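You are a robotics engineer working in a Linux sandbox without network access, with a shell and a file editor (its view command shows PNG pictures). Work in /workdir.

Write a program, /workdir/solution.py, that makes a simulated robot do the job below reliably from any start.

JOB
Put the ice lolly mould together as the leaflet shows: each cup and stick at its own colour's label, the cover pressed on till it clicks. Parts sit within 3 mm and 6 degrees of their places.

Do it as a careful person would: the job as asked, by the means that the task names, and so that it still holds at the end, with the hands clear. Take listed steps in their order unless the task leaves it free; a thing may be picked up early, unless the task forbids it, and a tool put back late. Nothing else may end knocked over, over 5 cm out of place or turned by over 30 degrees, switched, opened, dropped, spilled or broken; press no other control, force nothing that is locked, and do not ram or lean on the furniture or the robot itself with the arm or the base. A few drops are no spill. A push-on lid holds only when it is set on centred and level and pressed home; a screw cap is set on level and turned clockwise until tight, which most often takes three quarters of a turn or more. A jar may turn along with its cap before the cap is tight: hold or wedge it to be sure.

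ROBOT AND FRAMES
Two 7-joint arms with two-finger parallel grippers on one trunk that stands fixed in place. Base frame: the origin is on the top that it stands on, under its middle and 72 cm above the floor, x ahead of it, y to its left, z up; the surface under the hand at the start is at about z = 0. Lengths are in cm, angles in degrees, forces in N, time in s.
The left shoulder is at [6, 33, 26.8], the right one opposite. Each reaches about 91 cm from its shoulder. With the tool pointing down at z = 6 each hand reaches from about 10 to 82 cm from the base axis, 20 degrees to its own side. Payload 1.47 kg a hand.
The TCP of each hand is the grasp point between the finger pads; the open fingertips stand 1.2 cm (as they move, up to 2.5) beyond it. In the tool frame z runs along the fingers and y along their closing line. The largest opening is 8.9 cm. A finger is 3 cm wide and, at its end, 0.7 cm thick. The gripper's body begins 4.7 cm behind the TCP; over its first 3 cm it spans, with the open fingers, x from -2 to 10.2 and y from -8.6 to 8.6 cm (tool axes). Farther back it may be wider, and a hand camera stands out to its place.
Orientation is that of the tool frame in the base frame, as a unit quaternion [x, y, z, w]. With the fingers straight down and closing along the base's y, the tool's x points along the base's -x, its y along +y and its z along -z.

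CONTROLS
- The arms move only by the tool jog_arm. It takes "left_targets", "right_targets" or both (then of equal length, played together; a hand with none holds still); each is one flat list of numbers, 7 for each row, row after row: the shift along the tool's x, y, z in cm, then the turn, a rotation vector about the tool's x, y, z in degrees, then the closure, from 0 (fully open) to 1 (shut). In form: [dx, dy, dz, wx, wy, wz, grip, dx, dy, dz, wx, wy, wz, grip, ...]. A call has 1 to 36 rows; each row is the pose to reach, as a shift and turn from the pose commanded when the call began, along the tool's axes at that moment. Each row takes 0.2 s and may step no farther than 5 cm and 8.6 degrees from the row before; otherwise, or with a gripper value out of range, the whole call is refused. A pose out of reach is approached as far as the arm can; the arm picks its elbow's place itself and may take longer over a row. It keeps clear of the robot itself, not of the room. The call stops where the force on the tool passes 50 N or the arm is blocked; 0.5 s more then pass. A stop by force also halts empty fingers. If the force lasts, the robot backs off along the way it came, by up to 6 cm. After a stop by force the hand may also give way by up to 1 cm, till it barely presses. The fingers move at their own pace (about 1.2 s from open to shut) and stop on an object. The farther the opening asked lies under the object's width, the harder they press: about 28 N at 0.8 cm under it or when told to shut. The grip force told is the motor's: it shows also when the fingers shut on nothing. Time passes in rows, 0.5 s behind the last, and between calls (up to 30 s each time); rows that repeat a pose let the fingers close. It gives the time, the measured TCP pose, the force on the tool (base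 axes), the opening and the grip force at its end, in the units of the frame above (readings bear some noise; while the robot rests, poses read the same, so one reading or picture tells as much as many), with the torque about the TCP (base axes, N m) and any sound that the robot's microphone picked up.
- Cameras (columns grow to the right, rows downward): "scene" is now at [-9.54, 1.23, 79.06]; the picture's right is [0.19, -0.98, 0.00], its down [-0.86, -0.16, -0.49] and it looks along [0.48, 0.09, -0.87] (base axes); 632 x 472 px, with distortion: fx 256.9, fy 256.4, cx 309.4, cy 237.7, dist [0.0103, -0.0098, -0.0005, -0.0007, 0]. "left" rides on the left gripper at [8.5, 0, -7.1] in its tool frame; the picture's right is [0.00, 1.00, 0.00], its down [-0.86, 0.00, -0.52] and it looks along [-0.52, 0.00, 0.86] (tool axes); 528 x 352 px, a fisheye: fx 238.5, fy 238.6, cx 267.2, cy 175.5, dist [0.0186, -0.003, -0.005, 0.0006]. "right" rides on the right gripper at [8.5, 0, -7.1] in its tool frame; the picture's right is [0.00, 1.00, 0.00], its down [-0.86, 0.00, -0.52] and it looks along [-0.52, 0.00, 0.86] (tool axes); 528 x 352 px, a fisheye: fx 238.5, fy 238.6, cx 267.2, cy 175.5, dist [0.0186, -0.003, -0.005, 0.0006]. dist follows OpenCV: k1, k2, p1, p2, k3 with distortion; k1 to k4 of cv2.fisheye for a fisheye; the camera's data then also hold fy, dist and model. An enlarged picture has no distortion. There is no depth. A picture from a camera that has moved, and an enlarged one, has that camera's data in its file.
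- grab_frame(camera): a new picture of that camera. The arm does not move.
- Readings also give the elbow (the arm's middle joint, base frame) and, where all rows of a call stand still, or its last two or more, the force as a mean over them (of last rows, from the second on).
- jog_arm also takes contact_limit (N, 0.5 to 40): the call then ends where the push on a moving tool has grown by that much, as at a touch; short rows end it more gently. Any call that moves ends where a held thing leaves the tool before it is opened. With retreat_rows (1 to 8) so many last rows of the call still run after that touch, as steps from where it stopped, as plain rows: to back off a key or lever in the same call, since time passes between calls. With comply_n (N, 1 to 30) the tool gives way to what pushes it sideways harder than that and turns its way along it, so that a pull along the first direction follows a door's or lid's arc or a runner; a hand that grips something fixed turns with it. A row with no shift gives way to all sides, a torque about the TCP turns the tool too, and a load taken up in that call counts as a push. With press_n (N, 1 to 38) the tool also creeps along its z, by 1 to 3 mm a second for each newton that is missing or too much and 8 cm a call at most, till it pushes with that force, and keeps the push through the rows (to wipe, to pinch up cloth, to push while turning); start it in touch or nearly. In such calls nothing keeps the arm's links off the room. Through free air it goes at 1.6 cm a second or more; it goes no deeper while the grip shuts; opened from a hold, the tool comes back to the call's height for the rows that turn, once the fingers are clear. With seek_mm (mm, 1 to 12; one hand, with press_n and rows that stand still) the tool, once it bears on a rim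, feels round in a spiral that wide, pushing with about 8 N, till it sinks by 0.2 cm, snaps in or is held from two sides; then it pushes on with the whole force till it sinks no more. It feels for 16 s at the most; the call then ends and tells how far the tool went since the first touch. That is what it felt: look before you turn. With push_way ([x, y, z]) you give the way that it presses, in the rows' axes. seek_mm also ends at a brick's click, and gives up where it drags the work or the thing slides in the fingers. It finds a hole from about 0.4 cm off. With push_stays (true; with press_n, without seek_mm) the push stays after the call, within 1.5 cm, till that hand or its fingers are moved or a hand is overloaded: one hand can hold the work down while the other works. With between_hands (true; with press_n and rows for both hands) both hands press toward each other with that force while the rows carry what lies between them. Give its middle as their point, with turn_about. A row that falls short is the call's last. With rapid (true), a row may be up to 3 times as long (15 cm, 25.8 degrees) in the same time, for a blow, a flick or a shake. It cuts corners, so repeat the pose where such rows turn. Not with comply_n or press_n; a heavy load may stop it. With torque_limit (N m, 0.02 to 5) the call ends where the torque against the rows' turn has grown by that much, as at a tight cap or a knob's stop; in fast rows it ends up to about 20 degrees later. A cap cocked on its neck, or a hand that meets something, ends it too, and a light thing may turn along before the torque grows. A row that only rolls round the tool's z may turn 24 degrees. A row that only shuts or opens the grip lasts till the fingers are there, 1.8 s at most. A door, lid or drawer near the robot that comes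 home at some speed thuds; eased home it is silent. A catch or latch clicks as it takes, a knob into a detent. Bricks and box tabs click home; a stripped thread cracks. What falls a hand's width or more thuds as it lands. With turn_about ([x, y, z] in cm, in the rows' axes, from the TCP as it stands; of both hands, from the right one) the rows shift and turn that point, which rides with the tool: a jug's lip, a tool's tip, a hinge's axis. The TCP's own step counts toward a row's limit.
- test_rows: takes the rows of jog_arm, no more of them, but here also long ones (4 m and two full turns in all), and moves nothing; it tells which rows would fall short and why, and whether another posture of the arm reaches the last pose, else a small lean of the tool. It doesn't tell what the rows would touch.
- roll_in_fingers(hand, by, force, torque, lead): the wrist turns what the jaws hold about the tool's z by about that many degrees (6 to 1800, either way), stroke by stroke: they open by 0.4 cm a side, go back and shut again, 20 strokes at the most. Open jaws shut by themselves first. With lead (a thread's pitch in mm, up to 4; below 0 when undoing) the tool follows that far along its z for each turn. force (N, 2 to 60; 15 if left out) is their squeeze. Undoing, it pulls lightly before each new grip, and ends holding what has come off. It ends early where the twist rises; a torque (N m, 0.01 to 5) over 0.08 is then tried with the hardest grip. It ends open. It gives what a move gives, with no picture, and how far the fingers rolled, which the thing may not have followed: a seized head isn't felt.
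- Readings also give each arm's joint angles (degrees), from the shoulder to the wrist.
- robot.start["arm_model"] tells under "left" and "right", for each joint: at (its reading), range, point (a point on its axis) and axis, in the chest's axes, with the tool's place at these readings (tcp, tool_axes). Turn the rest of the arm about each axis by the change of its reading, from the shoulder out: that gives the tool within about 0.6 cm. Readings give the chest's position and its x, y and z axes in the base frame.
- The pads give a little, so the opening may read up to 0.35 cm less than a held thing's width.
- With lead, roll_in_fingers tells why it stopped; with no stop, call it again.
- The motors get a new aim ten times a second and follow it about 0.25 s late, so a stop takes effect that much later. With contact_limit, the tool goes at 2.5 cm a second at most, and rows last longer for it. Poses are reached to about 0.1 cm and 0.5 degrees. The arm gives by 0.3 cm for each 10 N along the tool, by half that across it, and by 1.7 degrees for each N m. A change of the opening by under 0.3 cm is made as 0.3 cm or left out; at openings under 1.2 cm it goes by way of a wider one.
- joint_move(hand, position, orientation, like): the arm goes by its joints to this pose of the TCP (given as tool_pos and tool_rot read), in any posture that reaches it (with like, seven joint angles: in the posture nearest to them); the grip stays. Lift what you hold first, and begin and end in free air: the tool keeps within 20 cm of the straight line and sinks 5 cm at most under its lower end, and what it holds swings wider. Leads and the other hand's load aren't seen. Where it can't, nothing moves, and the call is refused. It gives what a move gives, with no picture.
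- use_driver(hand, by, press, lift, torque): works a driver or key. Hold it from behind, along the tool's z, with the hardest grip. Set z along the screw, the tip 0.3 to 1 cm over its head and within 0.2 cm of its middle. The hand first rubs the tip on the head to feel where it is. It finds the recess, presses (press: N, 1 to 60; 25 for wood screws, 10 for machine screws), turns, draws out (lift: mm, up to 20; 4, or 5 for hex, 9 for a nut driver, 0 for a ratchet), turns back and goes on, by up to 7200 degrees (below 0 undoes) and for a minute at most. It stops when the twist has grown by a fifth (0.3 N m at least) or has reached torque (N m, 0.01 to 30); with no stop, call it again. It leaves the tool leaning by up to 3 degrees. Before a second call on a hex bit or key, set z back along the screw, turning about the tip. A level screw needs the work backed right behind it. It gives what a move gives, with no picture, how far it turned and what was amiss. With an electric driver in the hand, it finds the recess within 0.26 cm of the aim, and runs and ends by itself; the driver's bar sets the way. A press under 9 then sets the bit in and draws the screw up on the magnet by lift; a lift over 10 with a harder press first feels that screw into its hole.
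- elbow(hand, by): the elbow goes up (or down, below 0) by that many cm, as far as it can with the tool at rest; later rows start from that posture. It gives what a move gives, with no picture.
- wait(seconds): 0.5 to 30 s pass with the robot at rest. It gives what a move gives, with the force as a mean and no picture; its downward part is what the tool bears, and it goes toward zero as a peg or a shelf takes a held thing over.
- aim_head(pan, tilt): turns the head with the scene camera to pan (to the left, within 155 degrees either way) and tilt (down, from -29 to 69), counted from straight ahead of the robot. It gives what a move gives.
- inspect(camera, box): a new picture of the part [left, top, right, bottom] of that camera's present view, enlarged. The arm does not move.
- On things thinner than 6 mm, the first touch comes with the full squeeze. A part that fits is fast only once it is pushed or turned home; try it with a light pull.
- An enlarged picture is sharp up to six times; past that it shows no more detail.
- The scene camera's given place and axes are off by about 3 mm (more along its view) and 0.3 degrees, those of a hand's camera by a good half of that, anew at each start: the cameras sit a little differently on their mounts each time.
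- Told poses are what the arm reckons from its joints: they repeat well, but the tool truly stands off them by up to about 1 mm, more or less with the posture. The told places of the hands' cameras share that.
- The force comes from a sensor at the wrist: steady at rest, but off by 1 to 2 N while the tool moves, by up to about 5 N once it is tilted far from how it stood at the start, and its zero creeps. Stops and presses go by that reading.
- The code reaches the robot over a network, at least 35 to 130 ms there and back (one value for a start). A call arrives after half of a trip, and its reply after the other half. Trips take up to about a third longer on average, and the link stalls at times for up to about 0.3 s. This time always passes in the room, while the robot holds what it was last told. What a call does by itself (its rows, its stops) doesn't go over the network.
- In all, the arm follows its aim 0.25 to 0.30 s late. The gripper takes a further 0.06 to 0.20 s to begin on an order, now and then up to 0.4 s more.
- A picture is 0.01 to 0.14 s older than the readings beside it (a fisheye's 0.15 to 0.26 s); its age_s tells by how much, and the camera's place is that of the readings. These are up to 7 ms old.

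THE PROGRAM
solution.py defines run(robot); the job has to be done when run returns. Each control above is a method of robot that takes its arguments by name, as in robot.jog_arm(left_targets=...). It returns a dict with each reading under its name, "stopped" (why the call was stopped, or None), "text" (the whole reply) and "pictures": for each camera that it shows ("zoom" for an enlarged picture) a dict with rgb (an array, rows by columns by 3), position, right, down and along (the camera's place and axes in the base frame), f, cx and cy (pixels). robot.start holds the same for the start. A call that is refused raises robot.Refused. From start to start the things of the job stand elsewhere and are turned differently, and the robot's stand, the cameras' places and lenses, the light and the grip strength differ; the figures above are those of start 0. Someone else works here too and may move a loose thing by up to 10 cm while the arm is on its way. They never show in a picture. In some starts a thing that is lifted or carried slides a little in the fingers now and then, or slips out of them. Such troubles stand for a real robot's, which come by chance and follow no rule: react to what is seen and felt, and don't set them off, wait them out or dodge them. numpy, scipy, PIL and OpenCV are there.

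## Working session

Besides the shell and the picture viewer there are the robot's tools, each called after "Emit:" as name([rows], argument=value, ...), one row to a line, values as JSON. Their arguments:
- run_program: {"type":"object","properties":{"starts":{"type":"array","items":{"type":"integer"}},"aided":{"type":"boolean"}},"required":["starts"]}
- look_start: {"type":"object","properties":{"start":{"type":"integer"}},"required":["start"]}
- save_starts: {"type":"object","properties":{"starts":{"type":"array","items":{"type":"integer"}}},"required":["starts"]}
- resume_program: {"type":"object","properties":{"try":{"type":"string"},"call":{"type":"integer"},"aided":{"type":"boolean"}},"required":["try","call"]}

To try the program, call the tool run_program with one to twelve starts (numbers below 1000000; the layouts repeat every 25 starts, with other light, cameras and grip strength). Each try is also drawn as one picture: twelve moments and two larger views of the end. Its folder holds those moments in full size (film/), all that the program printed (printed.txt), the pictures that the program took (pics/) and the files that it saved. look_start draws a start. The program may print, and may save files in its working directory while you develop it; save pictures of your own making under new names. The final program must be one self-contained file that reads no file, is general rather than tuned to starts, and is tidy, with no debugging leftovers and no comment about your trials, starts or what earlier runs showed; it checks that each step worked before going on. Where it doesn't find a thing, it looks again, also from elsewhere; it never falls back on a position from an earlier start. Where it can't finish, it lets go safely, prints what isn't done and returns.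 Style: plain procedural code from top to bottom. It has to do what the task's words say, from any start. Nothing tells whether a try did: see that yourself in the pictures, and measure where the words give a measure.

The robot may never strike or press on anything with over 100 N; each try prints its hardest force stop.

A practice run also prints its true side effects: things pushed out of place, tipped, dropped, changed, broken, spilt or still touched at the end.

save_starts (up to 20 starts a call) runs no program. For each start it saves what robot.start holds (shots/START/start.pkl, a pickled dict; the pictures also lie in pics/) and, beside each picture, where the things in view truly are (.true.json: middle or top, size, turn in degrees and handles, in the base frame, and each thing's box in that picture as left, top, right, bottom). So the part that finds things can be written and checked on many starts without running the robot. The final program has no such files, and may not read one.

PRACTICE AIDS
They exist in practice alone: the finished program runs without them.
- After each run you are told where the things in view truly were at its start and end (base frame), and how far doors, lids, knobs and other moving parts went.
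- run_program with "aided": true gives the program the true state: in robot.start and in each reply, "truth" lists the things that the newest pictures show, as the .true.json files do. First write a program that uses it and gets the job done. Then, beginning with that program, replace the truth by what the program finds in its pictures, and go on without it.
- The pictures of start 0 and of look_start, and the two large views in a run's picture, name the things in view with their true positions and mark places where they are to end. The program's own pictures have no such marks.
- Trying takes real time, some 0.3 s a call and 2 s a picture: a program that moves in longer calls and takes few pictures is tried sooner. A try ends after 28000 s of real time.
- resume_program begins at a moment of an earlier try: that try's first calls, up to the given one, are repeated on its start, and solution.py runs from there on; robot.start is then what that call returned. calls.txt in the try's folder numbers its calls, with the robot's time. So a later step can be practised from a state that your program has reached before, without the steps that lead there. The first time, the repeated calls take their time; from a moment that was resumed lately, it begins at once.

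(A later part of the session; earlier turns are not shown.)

View /workdir/tmp/a.png

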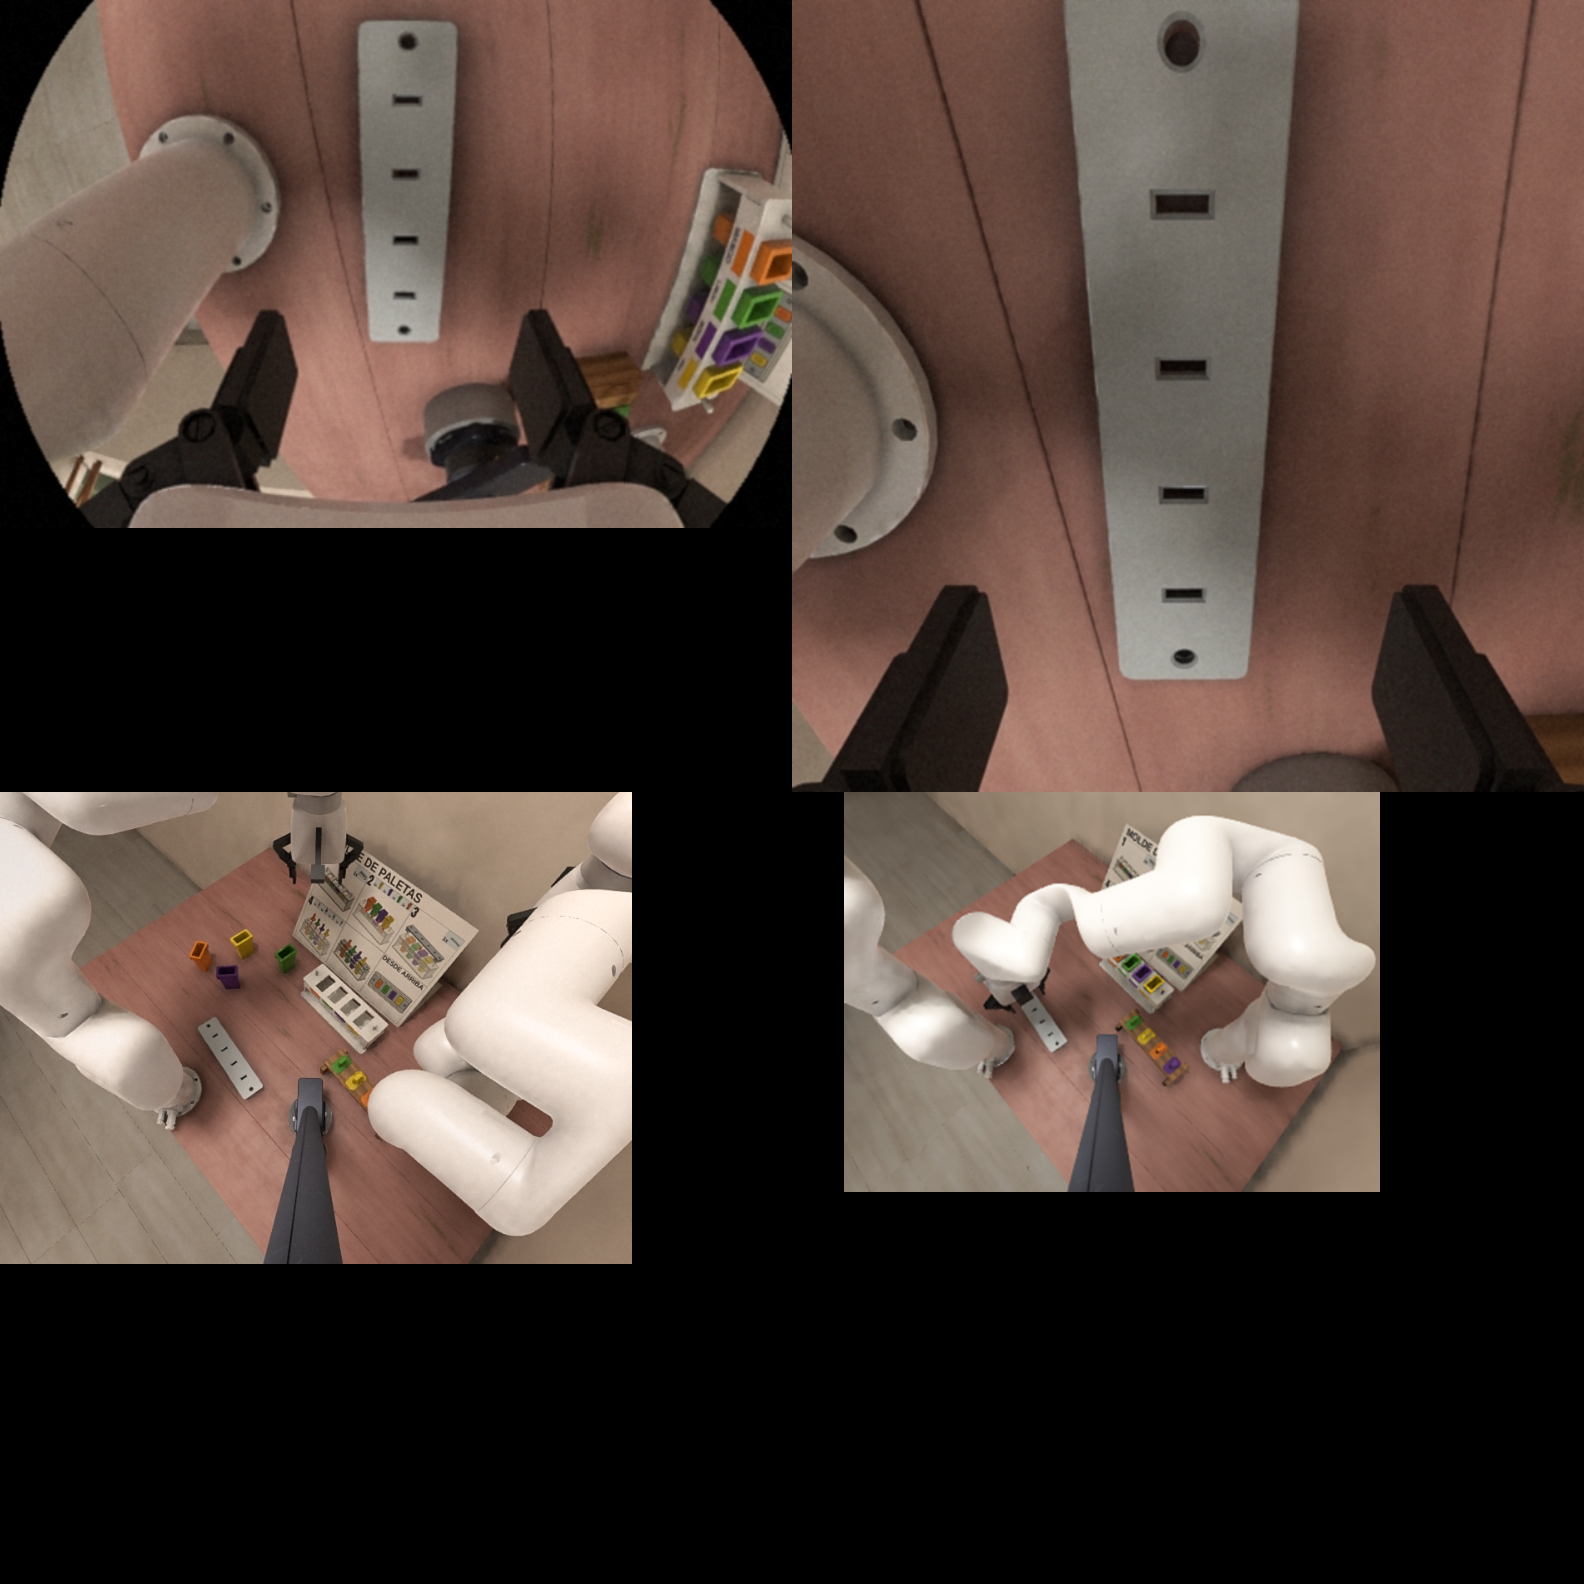

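```bash
cd /workdir && cat src/p1_shapes.py && cat src/p2_vision.py
```

```text
"""Puts the ice lolly mould together: cups into the rack, cover on, sticks in.

Lengths are in cm and angles in degrees. A pose is a 4 x 4 matrix in the base frame.
"""
import contextlib
import itertools

import cv2
import numpy as np
from scipy.spatial import ConvexHull
from scipy.spatial.distance import cdist
from scipy.spatial.transform import Rotation

# ---------------------------------------------------------------- poses

UP = np.array([0.0, 0.0, 1.0])


def shift(x=0.0, y=0.0, z=0.0):
    pose = np.eye(4)
    pose[:3, 3] = x, y, z
    return pose


def turn(x=0.0, y=0.0, z=0.0):
    """The pose that turns by this rotation vector."""
    pose = np.eye(4)
    pose[:3, :3] = Rotation.from_rotvec([x, y, z], degrees=True).as_matrix()
    return pose


def inverse(pose):
    return np.linalg.inv(pose)


def carry(pose, points):
    return np.asarray(points, float) @ pose[:3, :3].T + pose[:3, 3]


def turn_of(pose):
    return Rotation.from_matrix(pose[:3, :3]).as_rotvec(degrees=True)


def apart(a, b):
    """The distance and the angle between two poses."""
    step = inverse(a) @ b
    return np.linalg.norm(step[:3, 3]), np.linalg.norm(turn_of(step))


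def heading(vector):
    return np.degrees(np.arctan2(vector[1], vector[0]))


def slope(vector):
    """The angle between a unit vector and the vertical."""
    return np.degrees(np.arccos(np.clip(vector[2], -1, 1)))


def on_table(x, y, yaw):
    return shift(x, y) @ turn(z=yaw)


# ---------------------------------------------------------------- shapes of the parts


def ring(half_x, half_y, radius, z, x=0.0, y=0.0):
    """The corners of a level rounded rectangle, anticlockwise."""
    corners = []
    for quarter, (sx, sy) in enumerate(((1, 1), (-1, 1), (-1, -1), (1, -1))):
        for angle in np.radians(90 * quarter + np.array([0, 30, 60, 90] if radius else [0])):
            corners.append([x + sx * (half_x - radius) + radius * np.cos(angle),
                            y + sy * (half_y - radius) + radius * np.sin(angle), z])
    return np.array(corners)


def solid(*rings):
    """A convex body, as its corners and its bounding planes."""
    points = np.vstack(rings)
    return {'points': points, 'planes': np.unique(ConvexHull(points).equations.round(4), axis=0)}


def slab(half_x, half_y, radius, low, high, x=0.0, y=0.0, bevel=0.0):
    levels = ((low, bevel), (low + bevel, 0), (high - bevel, 0), (high, bevel))
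    return solid(*[ring(half_x - b, half_y - b, max(radius - b, 0), z, x, y) for z, b in levels])


def block(half_x, half_y, low, high, x=0.0, y=0.0):
    """A box that the arms keep clear of: its centre and its half sizes."""
    return shift(x, y, (low + high) / 2), np.array([half_x, half_y, (high - low) / 2])


COLOURS = ('yellow', 'purple', 'green', 'orange')
PARTS = [colour + ' cup' for colour in COLOURS] + ['cover'] + [colour + ' stick' for colour in COLOURS]
HOLES = (-6.9, -2.3, 2.3, 6.9)
PINS = (-10.4, 10.4)
RACK_TOP, COVER_TOP, STAND_TOP = 7.0, 1.95, 5.8
CUP_RIM, CUP_TOP = 6.2, 7.6
BLADE, GUARD_TOP, STICK_TOP = 5.2, 5.6, 9.2
LABEL_Y, LABEL_Z = 3.62, 6.15
TABLE_SIZE = (80.0, 120.0)

# solids: convex pieces; loops: rims of holes in the top face; blocks: boxes to keep clear of.
SHAPES = {
    'rack': {
        'solids': [slab(12.0, 3.6, 0.6, 6.5, RACK_TOP, bevel=0.05), slab(12.0, 4.8, 0.9, 0, 0.4, bevel=0.05)]
        + [slab(0.25, 3.4, 0, 0.4, 6.5, x=x) for x in (-11.55, 11.55)]
        + [slab(0.4, 0.4, 0.39, RACK_TOP - 0.2, 9.4, x=x, bevel=0.15) for x in PINS],
        'loops': [ring(11.97, 3.57, 0.6, RACK_TOP)] + [ring(1.43, 2.53, 0, RACK_TOP, x=x) for x in HOLES],
        'blocks': [block(12.0, 3.6, 0, RACK_TOP), block(12.0, 4.8, 0, 0.4)]
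        + [block(0.4, 0.4, RACK_TOP, 9.4, x=x) for x in PINS]},
    'cover': {
        'solids': [slab(11.7, 2.8, 0.6, 1.45, COVER_TOP, bevel=0.05)]
        + [slab(1.1, 2.4, 0.4, 0, 1.45, x=x) for x in PINS],
        'loops': [ring(11.65, 2.75, 0.55, COVER_TOP)] + [ring(0.38, 0.88, 0, COVER_TOP, x=x) for x in HOLES]
        + [ring(0.23, 0.73, 0, COVER_TOP - 0.15, x=x) for x in HOLES]
        + [ring(0.6, 0.6, 0.59, COVER_TOP, x=x) for x in PINS],
        'blocks': [block(11.7, 2.8, 0, COVER_TOP)]},
    'cup': {
        'solids': [slab(1.66, 2.76, 0.3, CUP_RIM, CUP_TOP, bevel=0.05),
                   solid(ring(1.16, 2.12, 0.3, 0), ring(1.32, 2.4, 0.3, CUP_RIM))],
        'loops': [],
        'blocks': [block(1.65, 2.75, CUP_RIM, CUP_TOP), block(1.25, 2.3, 0, CUP_RIM)]},
    'stick': {
        'solids': [slab(1.4, 2.4, 0.8, BLADE, GUARD_TOP, bevel=0.05),
                   solid(ring(0.5, 1.1, 0.4, GUARD_TOP), ring(0.5, 1.1, 0.4, STICK_TOP - 0.2),
                         ring(0.3, 0.9, 0.2, STICK_TOP)),
                   slab(0.15, 0.65, 0, 0.5, BLADE), solid(ring(0.15, 0.35, 0, 0), ring(0.15, 0.65, 0, 0.5))],
        'loops': [],
        'blocks': [block(1.4, 2.4, BLADE, GUARD_TOP), block(0.5, 1.1, GUARD_TOP, STICK_TOP),
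                   block(0.15, 0.65, 0, BLADE)]},
    'stand': {
        'solids': [slab(10.5, 2.8, 0, 4.6, STAND_TOP)]
        + [slab(0.6, 2.6, 0, 0, 4.6, x=x) for x in (-9.9, 9.9)]
        + [slab(0.6, 4.0, 0, 0, 1.2, x=x) for x in (-9.9, 9.9)],
        'loops': [],
        'blocks': [block(10.5, 2.8, 0, STAND_TOP)] + [block(0.6, 4.0, 0, 1.2, x=x) for x in (-9.9, 9.9)]},
    'leaflet': {
        'solids': [solid(ring(21.0, 0.05, 0, 0, y=-9.5), ring(21.0, 0.05, 0, 26.5, y=5.3))],
        'loops': [],
        'blocks': [(shift(0, -2.1, 13.25) @ turn(x=-29.2) @ shift(y=2), np.array([21.0, 2.2, 15.4])),
                   block(21.0, 4.5, 0, 26.5, y=6.5), block(21.0, 6.0, 0, 10.0, y=3.0)]},
}
# What shows of the rack with its cover on, and of a stick in a slot.
COVERED_RACK = {
    'solids': SHAPES['rack']['solids'] + [solid(body['points'] + RACK_TOP * UP) for body in SHAPES['cover']['solids']],
    'loops': [loop + RACK_TOP * UP for loop in SHAPES['cover']['loops']] + SHAPES['rack']['loops'][:1]}
SLOTTED_STICK = {'solids': SHAPES['stick']['solids'][:2], 'loops': []}

# ---------------------------------------------------------------- shape of a hand

OPEN = 8.9


def tip_reach(opening):
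    """How far the fingertips stand beyond the TCP; they swing on links 5.5 cm long."""
    return np.sqrt(5.5 ** 2 - ((opening - 1.8) / 2) ** 2) - 3.0


def finger_shape(opening):
    """Both fingers in the tool frame: the plates, then the ribs on their backs."""
    tip, upright = tip_reach(opening), turn(x=90)
    layers = ((1.59, 2.1, 0.4, 0.2, 0.69, 2.1), (1.51, 2.0, 0.4, 0.0, 0.2, 2.11), (0.8, 2.6, 0.6, 0.7, 1.45, 3.4))
    return {'loops': [], 'solids': [
        solid(*[carry(upright, ring(hx, hz, radius, side * (opening / 2 + depth), y=tip - back))
                for depth in (inner, outer)])
        for hx, hz, radius, inner, outer, back in layers for side in (-1, 1)]}


def hand_shape(opening):
    """All of a hand that its own camera has to look past: the fingers, their links and the palm."""
    tip, gap = tip_reach(opening), opening / 2
    arms = [solid(ring(1.3, 1.2, 0, tip - 3.0, y=side * (gap + 1.3)), ring(1.3, 1.8, 0, tip - 6, y=side * (gap + 2.4)),
                  ring(1.3, 2.5, 0, -7, y=side * (gap / 2 + 3))) for side in (-1, 1)]
    return {'loops': [], 'solids': finger_shape(opening)['solids'] + arms + [solid(ring(2.3, 5, 0, -4.7), ring(3.7, 4, 0, -15))]}

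# ---------------------------------------------------------------- pictures


def project(picture, points):
    """The pixels at which points of the base frame show."""
    offset = np.asarray(points, float) - picture['position']
    x, y, z = (offset @ picture[axis] for axis in ('right', 'down', 'along'))
    k = picture.get('dist')
    if picture.get('model') == 'fisheye':
        radius = np.hypot(x, y) + 1e-9
        angle = np.arctan2(radius, z)
        scale = angle * np.polyval([k[3], k[2], k[1], k[0], 1], angle ** 2) / radius
        x, y = x * scale, y * scale
    else:
        x, y = x / np.maximum(z, 0.1), y / np.maximum(z, 0.1)
        if k is not None:
            r2 = np.minimum(x * x + y * y, 3.0)
            scale = np.polyval([k[4], k[1], k[0], 1], r2)
            x, y = (x * scale + 2 * k[2] * x * y + k[3] * (r2 + 2 * x * x),
                    y * scale + 2 * k[3] * x * y + k[2] * (r2 + 2 * y * y))
    return np.stack([picture['cx'] + picture['f'] * x, picture['cy'] + picture.get('fy', picture['f']) * y], -1) - 0.5


def in_frame(picture, pixels, margin=2):
    rows, columns = picture['rgb'].shape[:2]
    inside = ((pixels >= margin) & (pixels <= [columns - 1 - margin, rows - 1 - margin])).all(-1)
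    if picture.get('model') == 'fisheye':
        inside &= np.linalg.norm(pixels - [picture['cx'], picture['cy']], axis=-1) < 0.48 * columns - margin
    return inside


def read(image, pixels):
    """The image's values at a two-dimensional array of pixels."""
    pixels = np.clip(pixels, -1e4, 1e4).astype(np.float32)
    return cv2.remap(image, pixels[..., 0], pixels[..., 1], cv2.INTER_LINEAR)


def ramp(values, zero, one):
    return np.clip((values - zero) / (one - zero), 0, 1)


def tint(picture, name):
    """A map of how well each pixel matches a colour; it is kept with the picture."""
    if name not in picture:
        rgb = cv2.GaussianBlur(picture['rgb'].astype(np.float32), (0, 0), 0.8)
        hue, saturation, value = cv2.split(cv2.cvtColor(rgb + 3, cv2.COLOR_RGB2HSV))
        red, green, blue = cv2.split(np.log(rgb + 8))
        if name in HUES:
            (first, low, high, last), (pale, rich) = HUES[name]
            picture[name] = (ramp(hue, first, low) * ramp(hue, last, high)
                             * ramp(saturation, pale, rich) * ramp(value, 10, 22))
        else:
            picture[name] = {'dark': ramp(value, 90, 40), 'red': red - green,
                             'grey': 2 * (green - red) + 0.5 * blue, 'wood': ramp(green - blue, 0.3, 0.5)}[name]
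    return picture[name]


HUES = {'yellow': ((34, 41, 60, 68), (0.35, 0.6)), 'purple': ((235, 255, 310, 335), (0.15, 0.35)),
        'green': ((62, 78, 125, 145), (0.2, 0.4)), 'orange': ((8, 15, 29, 36), (0.52, 0.78))}

# ---------------------------------------------------------------- fitting a shape to its edges


def screened(eye, points, things, short=0.35):
    """Which lines of sight meet one of the (shape, pose) things at least `short` before their points."""
    hidden = np.zeros(len(points), bool)
    for shape, pose in things:
        back = inverse(pose)
        origin = carry(back, eye)
        rays = carry(back, points) - origin
        end = 1 - short / np.linalg.norm(rays, axis=1)
        for body in shape['solids']:
            normals, offsets = body['planes'][:, :3], body['planes'][:, 3]
            rate = rays @ normals.T + 1e-12
            meet = -(normals @ origin + offsets) / rate
            enter, leave = np.where(rate < 0, meet, 0).max(1), np.where(rate > 0, meet, np.inf).min(1)
            hidden |= enter < np.minimum(leave, end)
    return hidden


def edge_points(picture, shape, pose, others):
    """Points on the shape's visible edges, in its own frame, each with its outward direction."""
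    eye = carry(inverse(pose), picture['position'])
    lines = [(loop, False) for loop in shape['loops'] if eye[2] > loop[0, 2]]
    for body in shape['solids']:
        rays = body['points'] - eye
        toward = (rays / np.linalg.norm(rays, axis=1, keepdims=True)).mean(0)
        flat = rays @ np.linalg.svd(toward[None])[2][1:].T / (rays @ toward)[:, None]
        lines.append((body['points'][cv2.convexHull(flat.astype(np.float32), returnPoints=False).ravel()], True))
    points, outward, is_rim = [], [], []
    for line, rim in lines:
        steps = np.roll(line, -1, 0) - line
        pixels = project(picture, carry(pose, line))
        lengths = np.minimum(np.linalg.norm(np.roll(pixels, -1, 0) - pixels, axis=1), 600) + 1e-6
        marks = np.arange(2, lengths.sum(), np.clip(lengths.sum() / 40, 2.5, 7))
        index = np.searchsorted(np.cumsum(lengths), marks)
        share = 1 - (np.cumsum(lengths)[index] - marks) / lengths[index]
        on_line = line[index] + share[:, None] * steps[index]
        across = np.cross(steps[index], on_line - eye)
        across /= np.linalg.norm(across, axis=1, keepdims=True) + 1e-12
        points.append(on_line)
        outward.append(across * np.sign((across * (on_line - line.mean(0))).sum(1, keepdims=True)))
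        is_rim.append(np.full(len(marks), rim))
    points, outward, is_rim = np.vstack(points), np.vstack(outward), np.concatenate(is_rim)
    world, beside = carry(pose, points), carry(pose, points + 0.08 * outward)
    keep = in_frame(picture, project(picture, world), 4)
    keep &= ~np.where(is_rim, screened(picture['position'], beside, [(shape, pose)], -1e3),
                      screened(picture['position'], world, [(shape, pose)], 0.5))
    for side in (-0.12, 0.12):
        keep &= ~screened(picture['position'], carry(pose, points + side * outward), others)
    return points[keep], outward[keep]


def edge_offsets(picture, pixels, normals, window, colour):
    """How far along its normal the likeliest edge lies from each pixel, and how clear it is."""
    steps = np.arange(-int(2.5 * window) - 4, int(2.5 * window) + 5)
    sideways = normals[:, ::-1] * [1.5, -1.5]
    lanes = [pixels[:, None] + k * sideways[:, None] + steps[:, None] * normals[:, None] for k in (-1, 0, 1)]
    rgb = picture['rgb'].astype(np.float32)
    blur = max(0.8, window / 6)
    profile = cv2.GaussianBlur(sum(read(rgb, lane) for lane in lanes) / 3, (2 * int(3 * blur) + 1, 1), blur)
    strength = np.linalg.norm(np.gradient(profile, axis=1), axis=2) * blur
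    clear = strength / (strength + 5)
    if colour:
        match, gap = sum(read(tint(picture, colour), lane) for lane in lanes) / 3, int(2.5 + blur)
        clear *= ramp(np.roll(match, gap, 1) - np.roll(match, -gap, 1), 0.05, 0.5)
    clear *= (strength >= np.roll(strength, 1, 1)) & (strength > np.roll(strength, -1, 1))
    best = 3 + np.argmax((clear * np.exp(-0.5 * (steps / window) ** 2))[:, 3:-3], 1)
    rows = np.arange(len(pixels))
    before, peak, after = (strength[rows, best + k] for k in (-1, 0, 1))
    fraction = np.clip(0.5 * (after - before) / (2 * peak - before - after + 1e-6), -0.5, 0.5)
    return steps[best] + fraction, clear[rows, best]


def fit(picture, shape, pose, frame, spread, colour=None, others=(), reach=0.6):
    """Moves a shape onto its edges in the picture.

    It may shift along and turn about the axes of `frame` by about the six values of `spread`, and the edges
    are sought `reach` far. Gives the new pose and the share of its visible edges that were found.
    """
    scale = picture['f'] / np.linalg.norm(pose[:3, 3] - picture['position'])
    stiffness = np.diag(1 / np.square(spread))
    change, moved, found = np.zeros(6), pose, 0.0
    for window in np.geomspace(max(reach * scale, 3), 1.6, 6):
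        points, outward = edge_points(picture, shape, moved, others)
        if len(points) < 15:
            return pose, 0.0
        for _ in range(3):
            world = carry(moved, points)
            pixels = project(picture, world)
            rates = np.stack([project(picture, world + 0.01 * axis) - pixels for axis in np.eye(3)], 2) / 0.01
            normals = np.einsum('nij,nj->ni', rates, outward @ moved[:3, :3].T)
            normals /= np.linalg.norm(normals, axis=1, keepdims=True) + 1e-9
            offsets, clear = edge_offsets(picture, pixels, normals, window, colour)
            pull = np.einsum('ni,nij->nj', normals, rates)
            lever = world - carry(frame, change[:3])
            rows = np.hstack([pull @ frame[:3, :3], np.radians(np.cross(lever, pull)) @ frame[:3, :3]])
            step = np.zeros(6)
            for _ in range(3):
                weights = clear / (1 + ((offsets - rows @ step) / (0.6 * window)) ** 2) * 40 / window / len(points)
                step = np.linalg.solve(rows.T * weights @ rows + stiffness,
                                       rows.T * weights @ offsets - stiffness @ change)
            change += step
            moved = frame @ shift(*change[:3]) @ turn(*change[3:]) @ inverse(frame) @ pose
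        found = np.mean((np.abs(offsets - rows @ step) < 1.0 + 0.025 * scale) & (clear > 0.3))
    return moved, float(found)


def fit_resting(picture, shape, pose, colour=None, others=(), reach=0.6, height=0.1):
    """Fits a thing that rests on something level: it may slide and turn about the vertical."""
    return fit(picture, shape, pose, shift(*pose[:3, 3]), [3, 3, height, 0.15, 0.15, 20], colour, others, reach)
```

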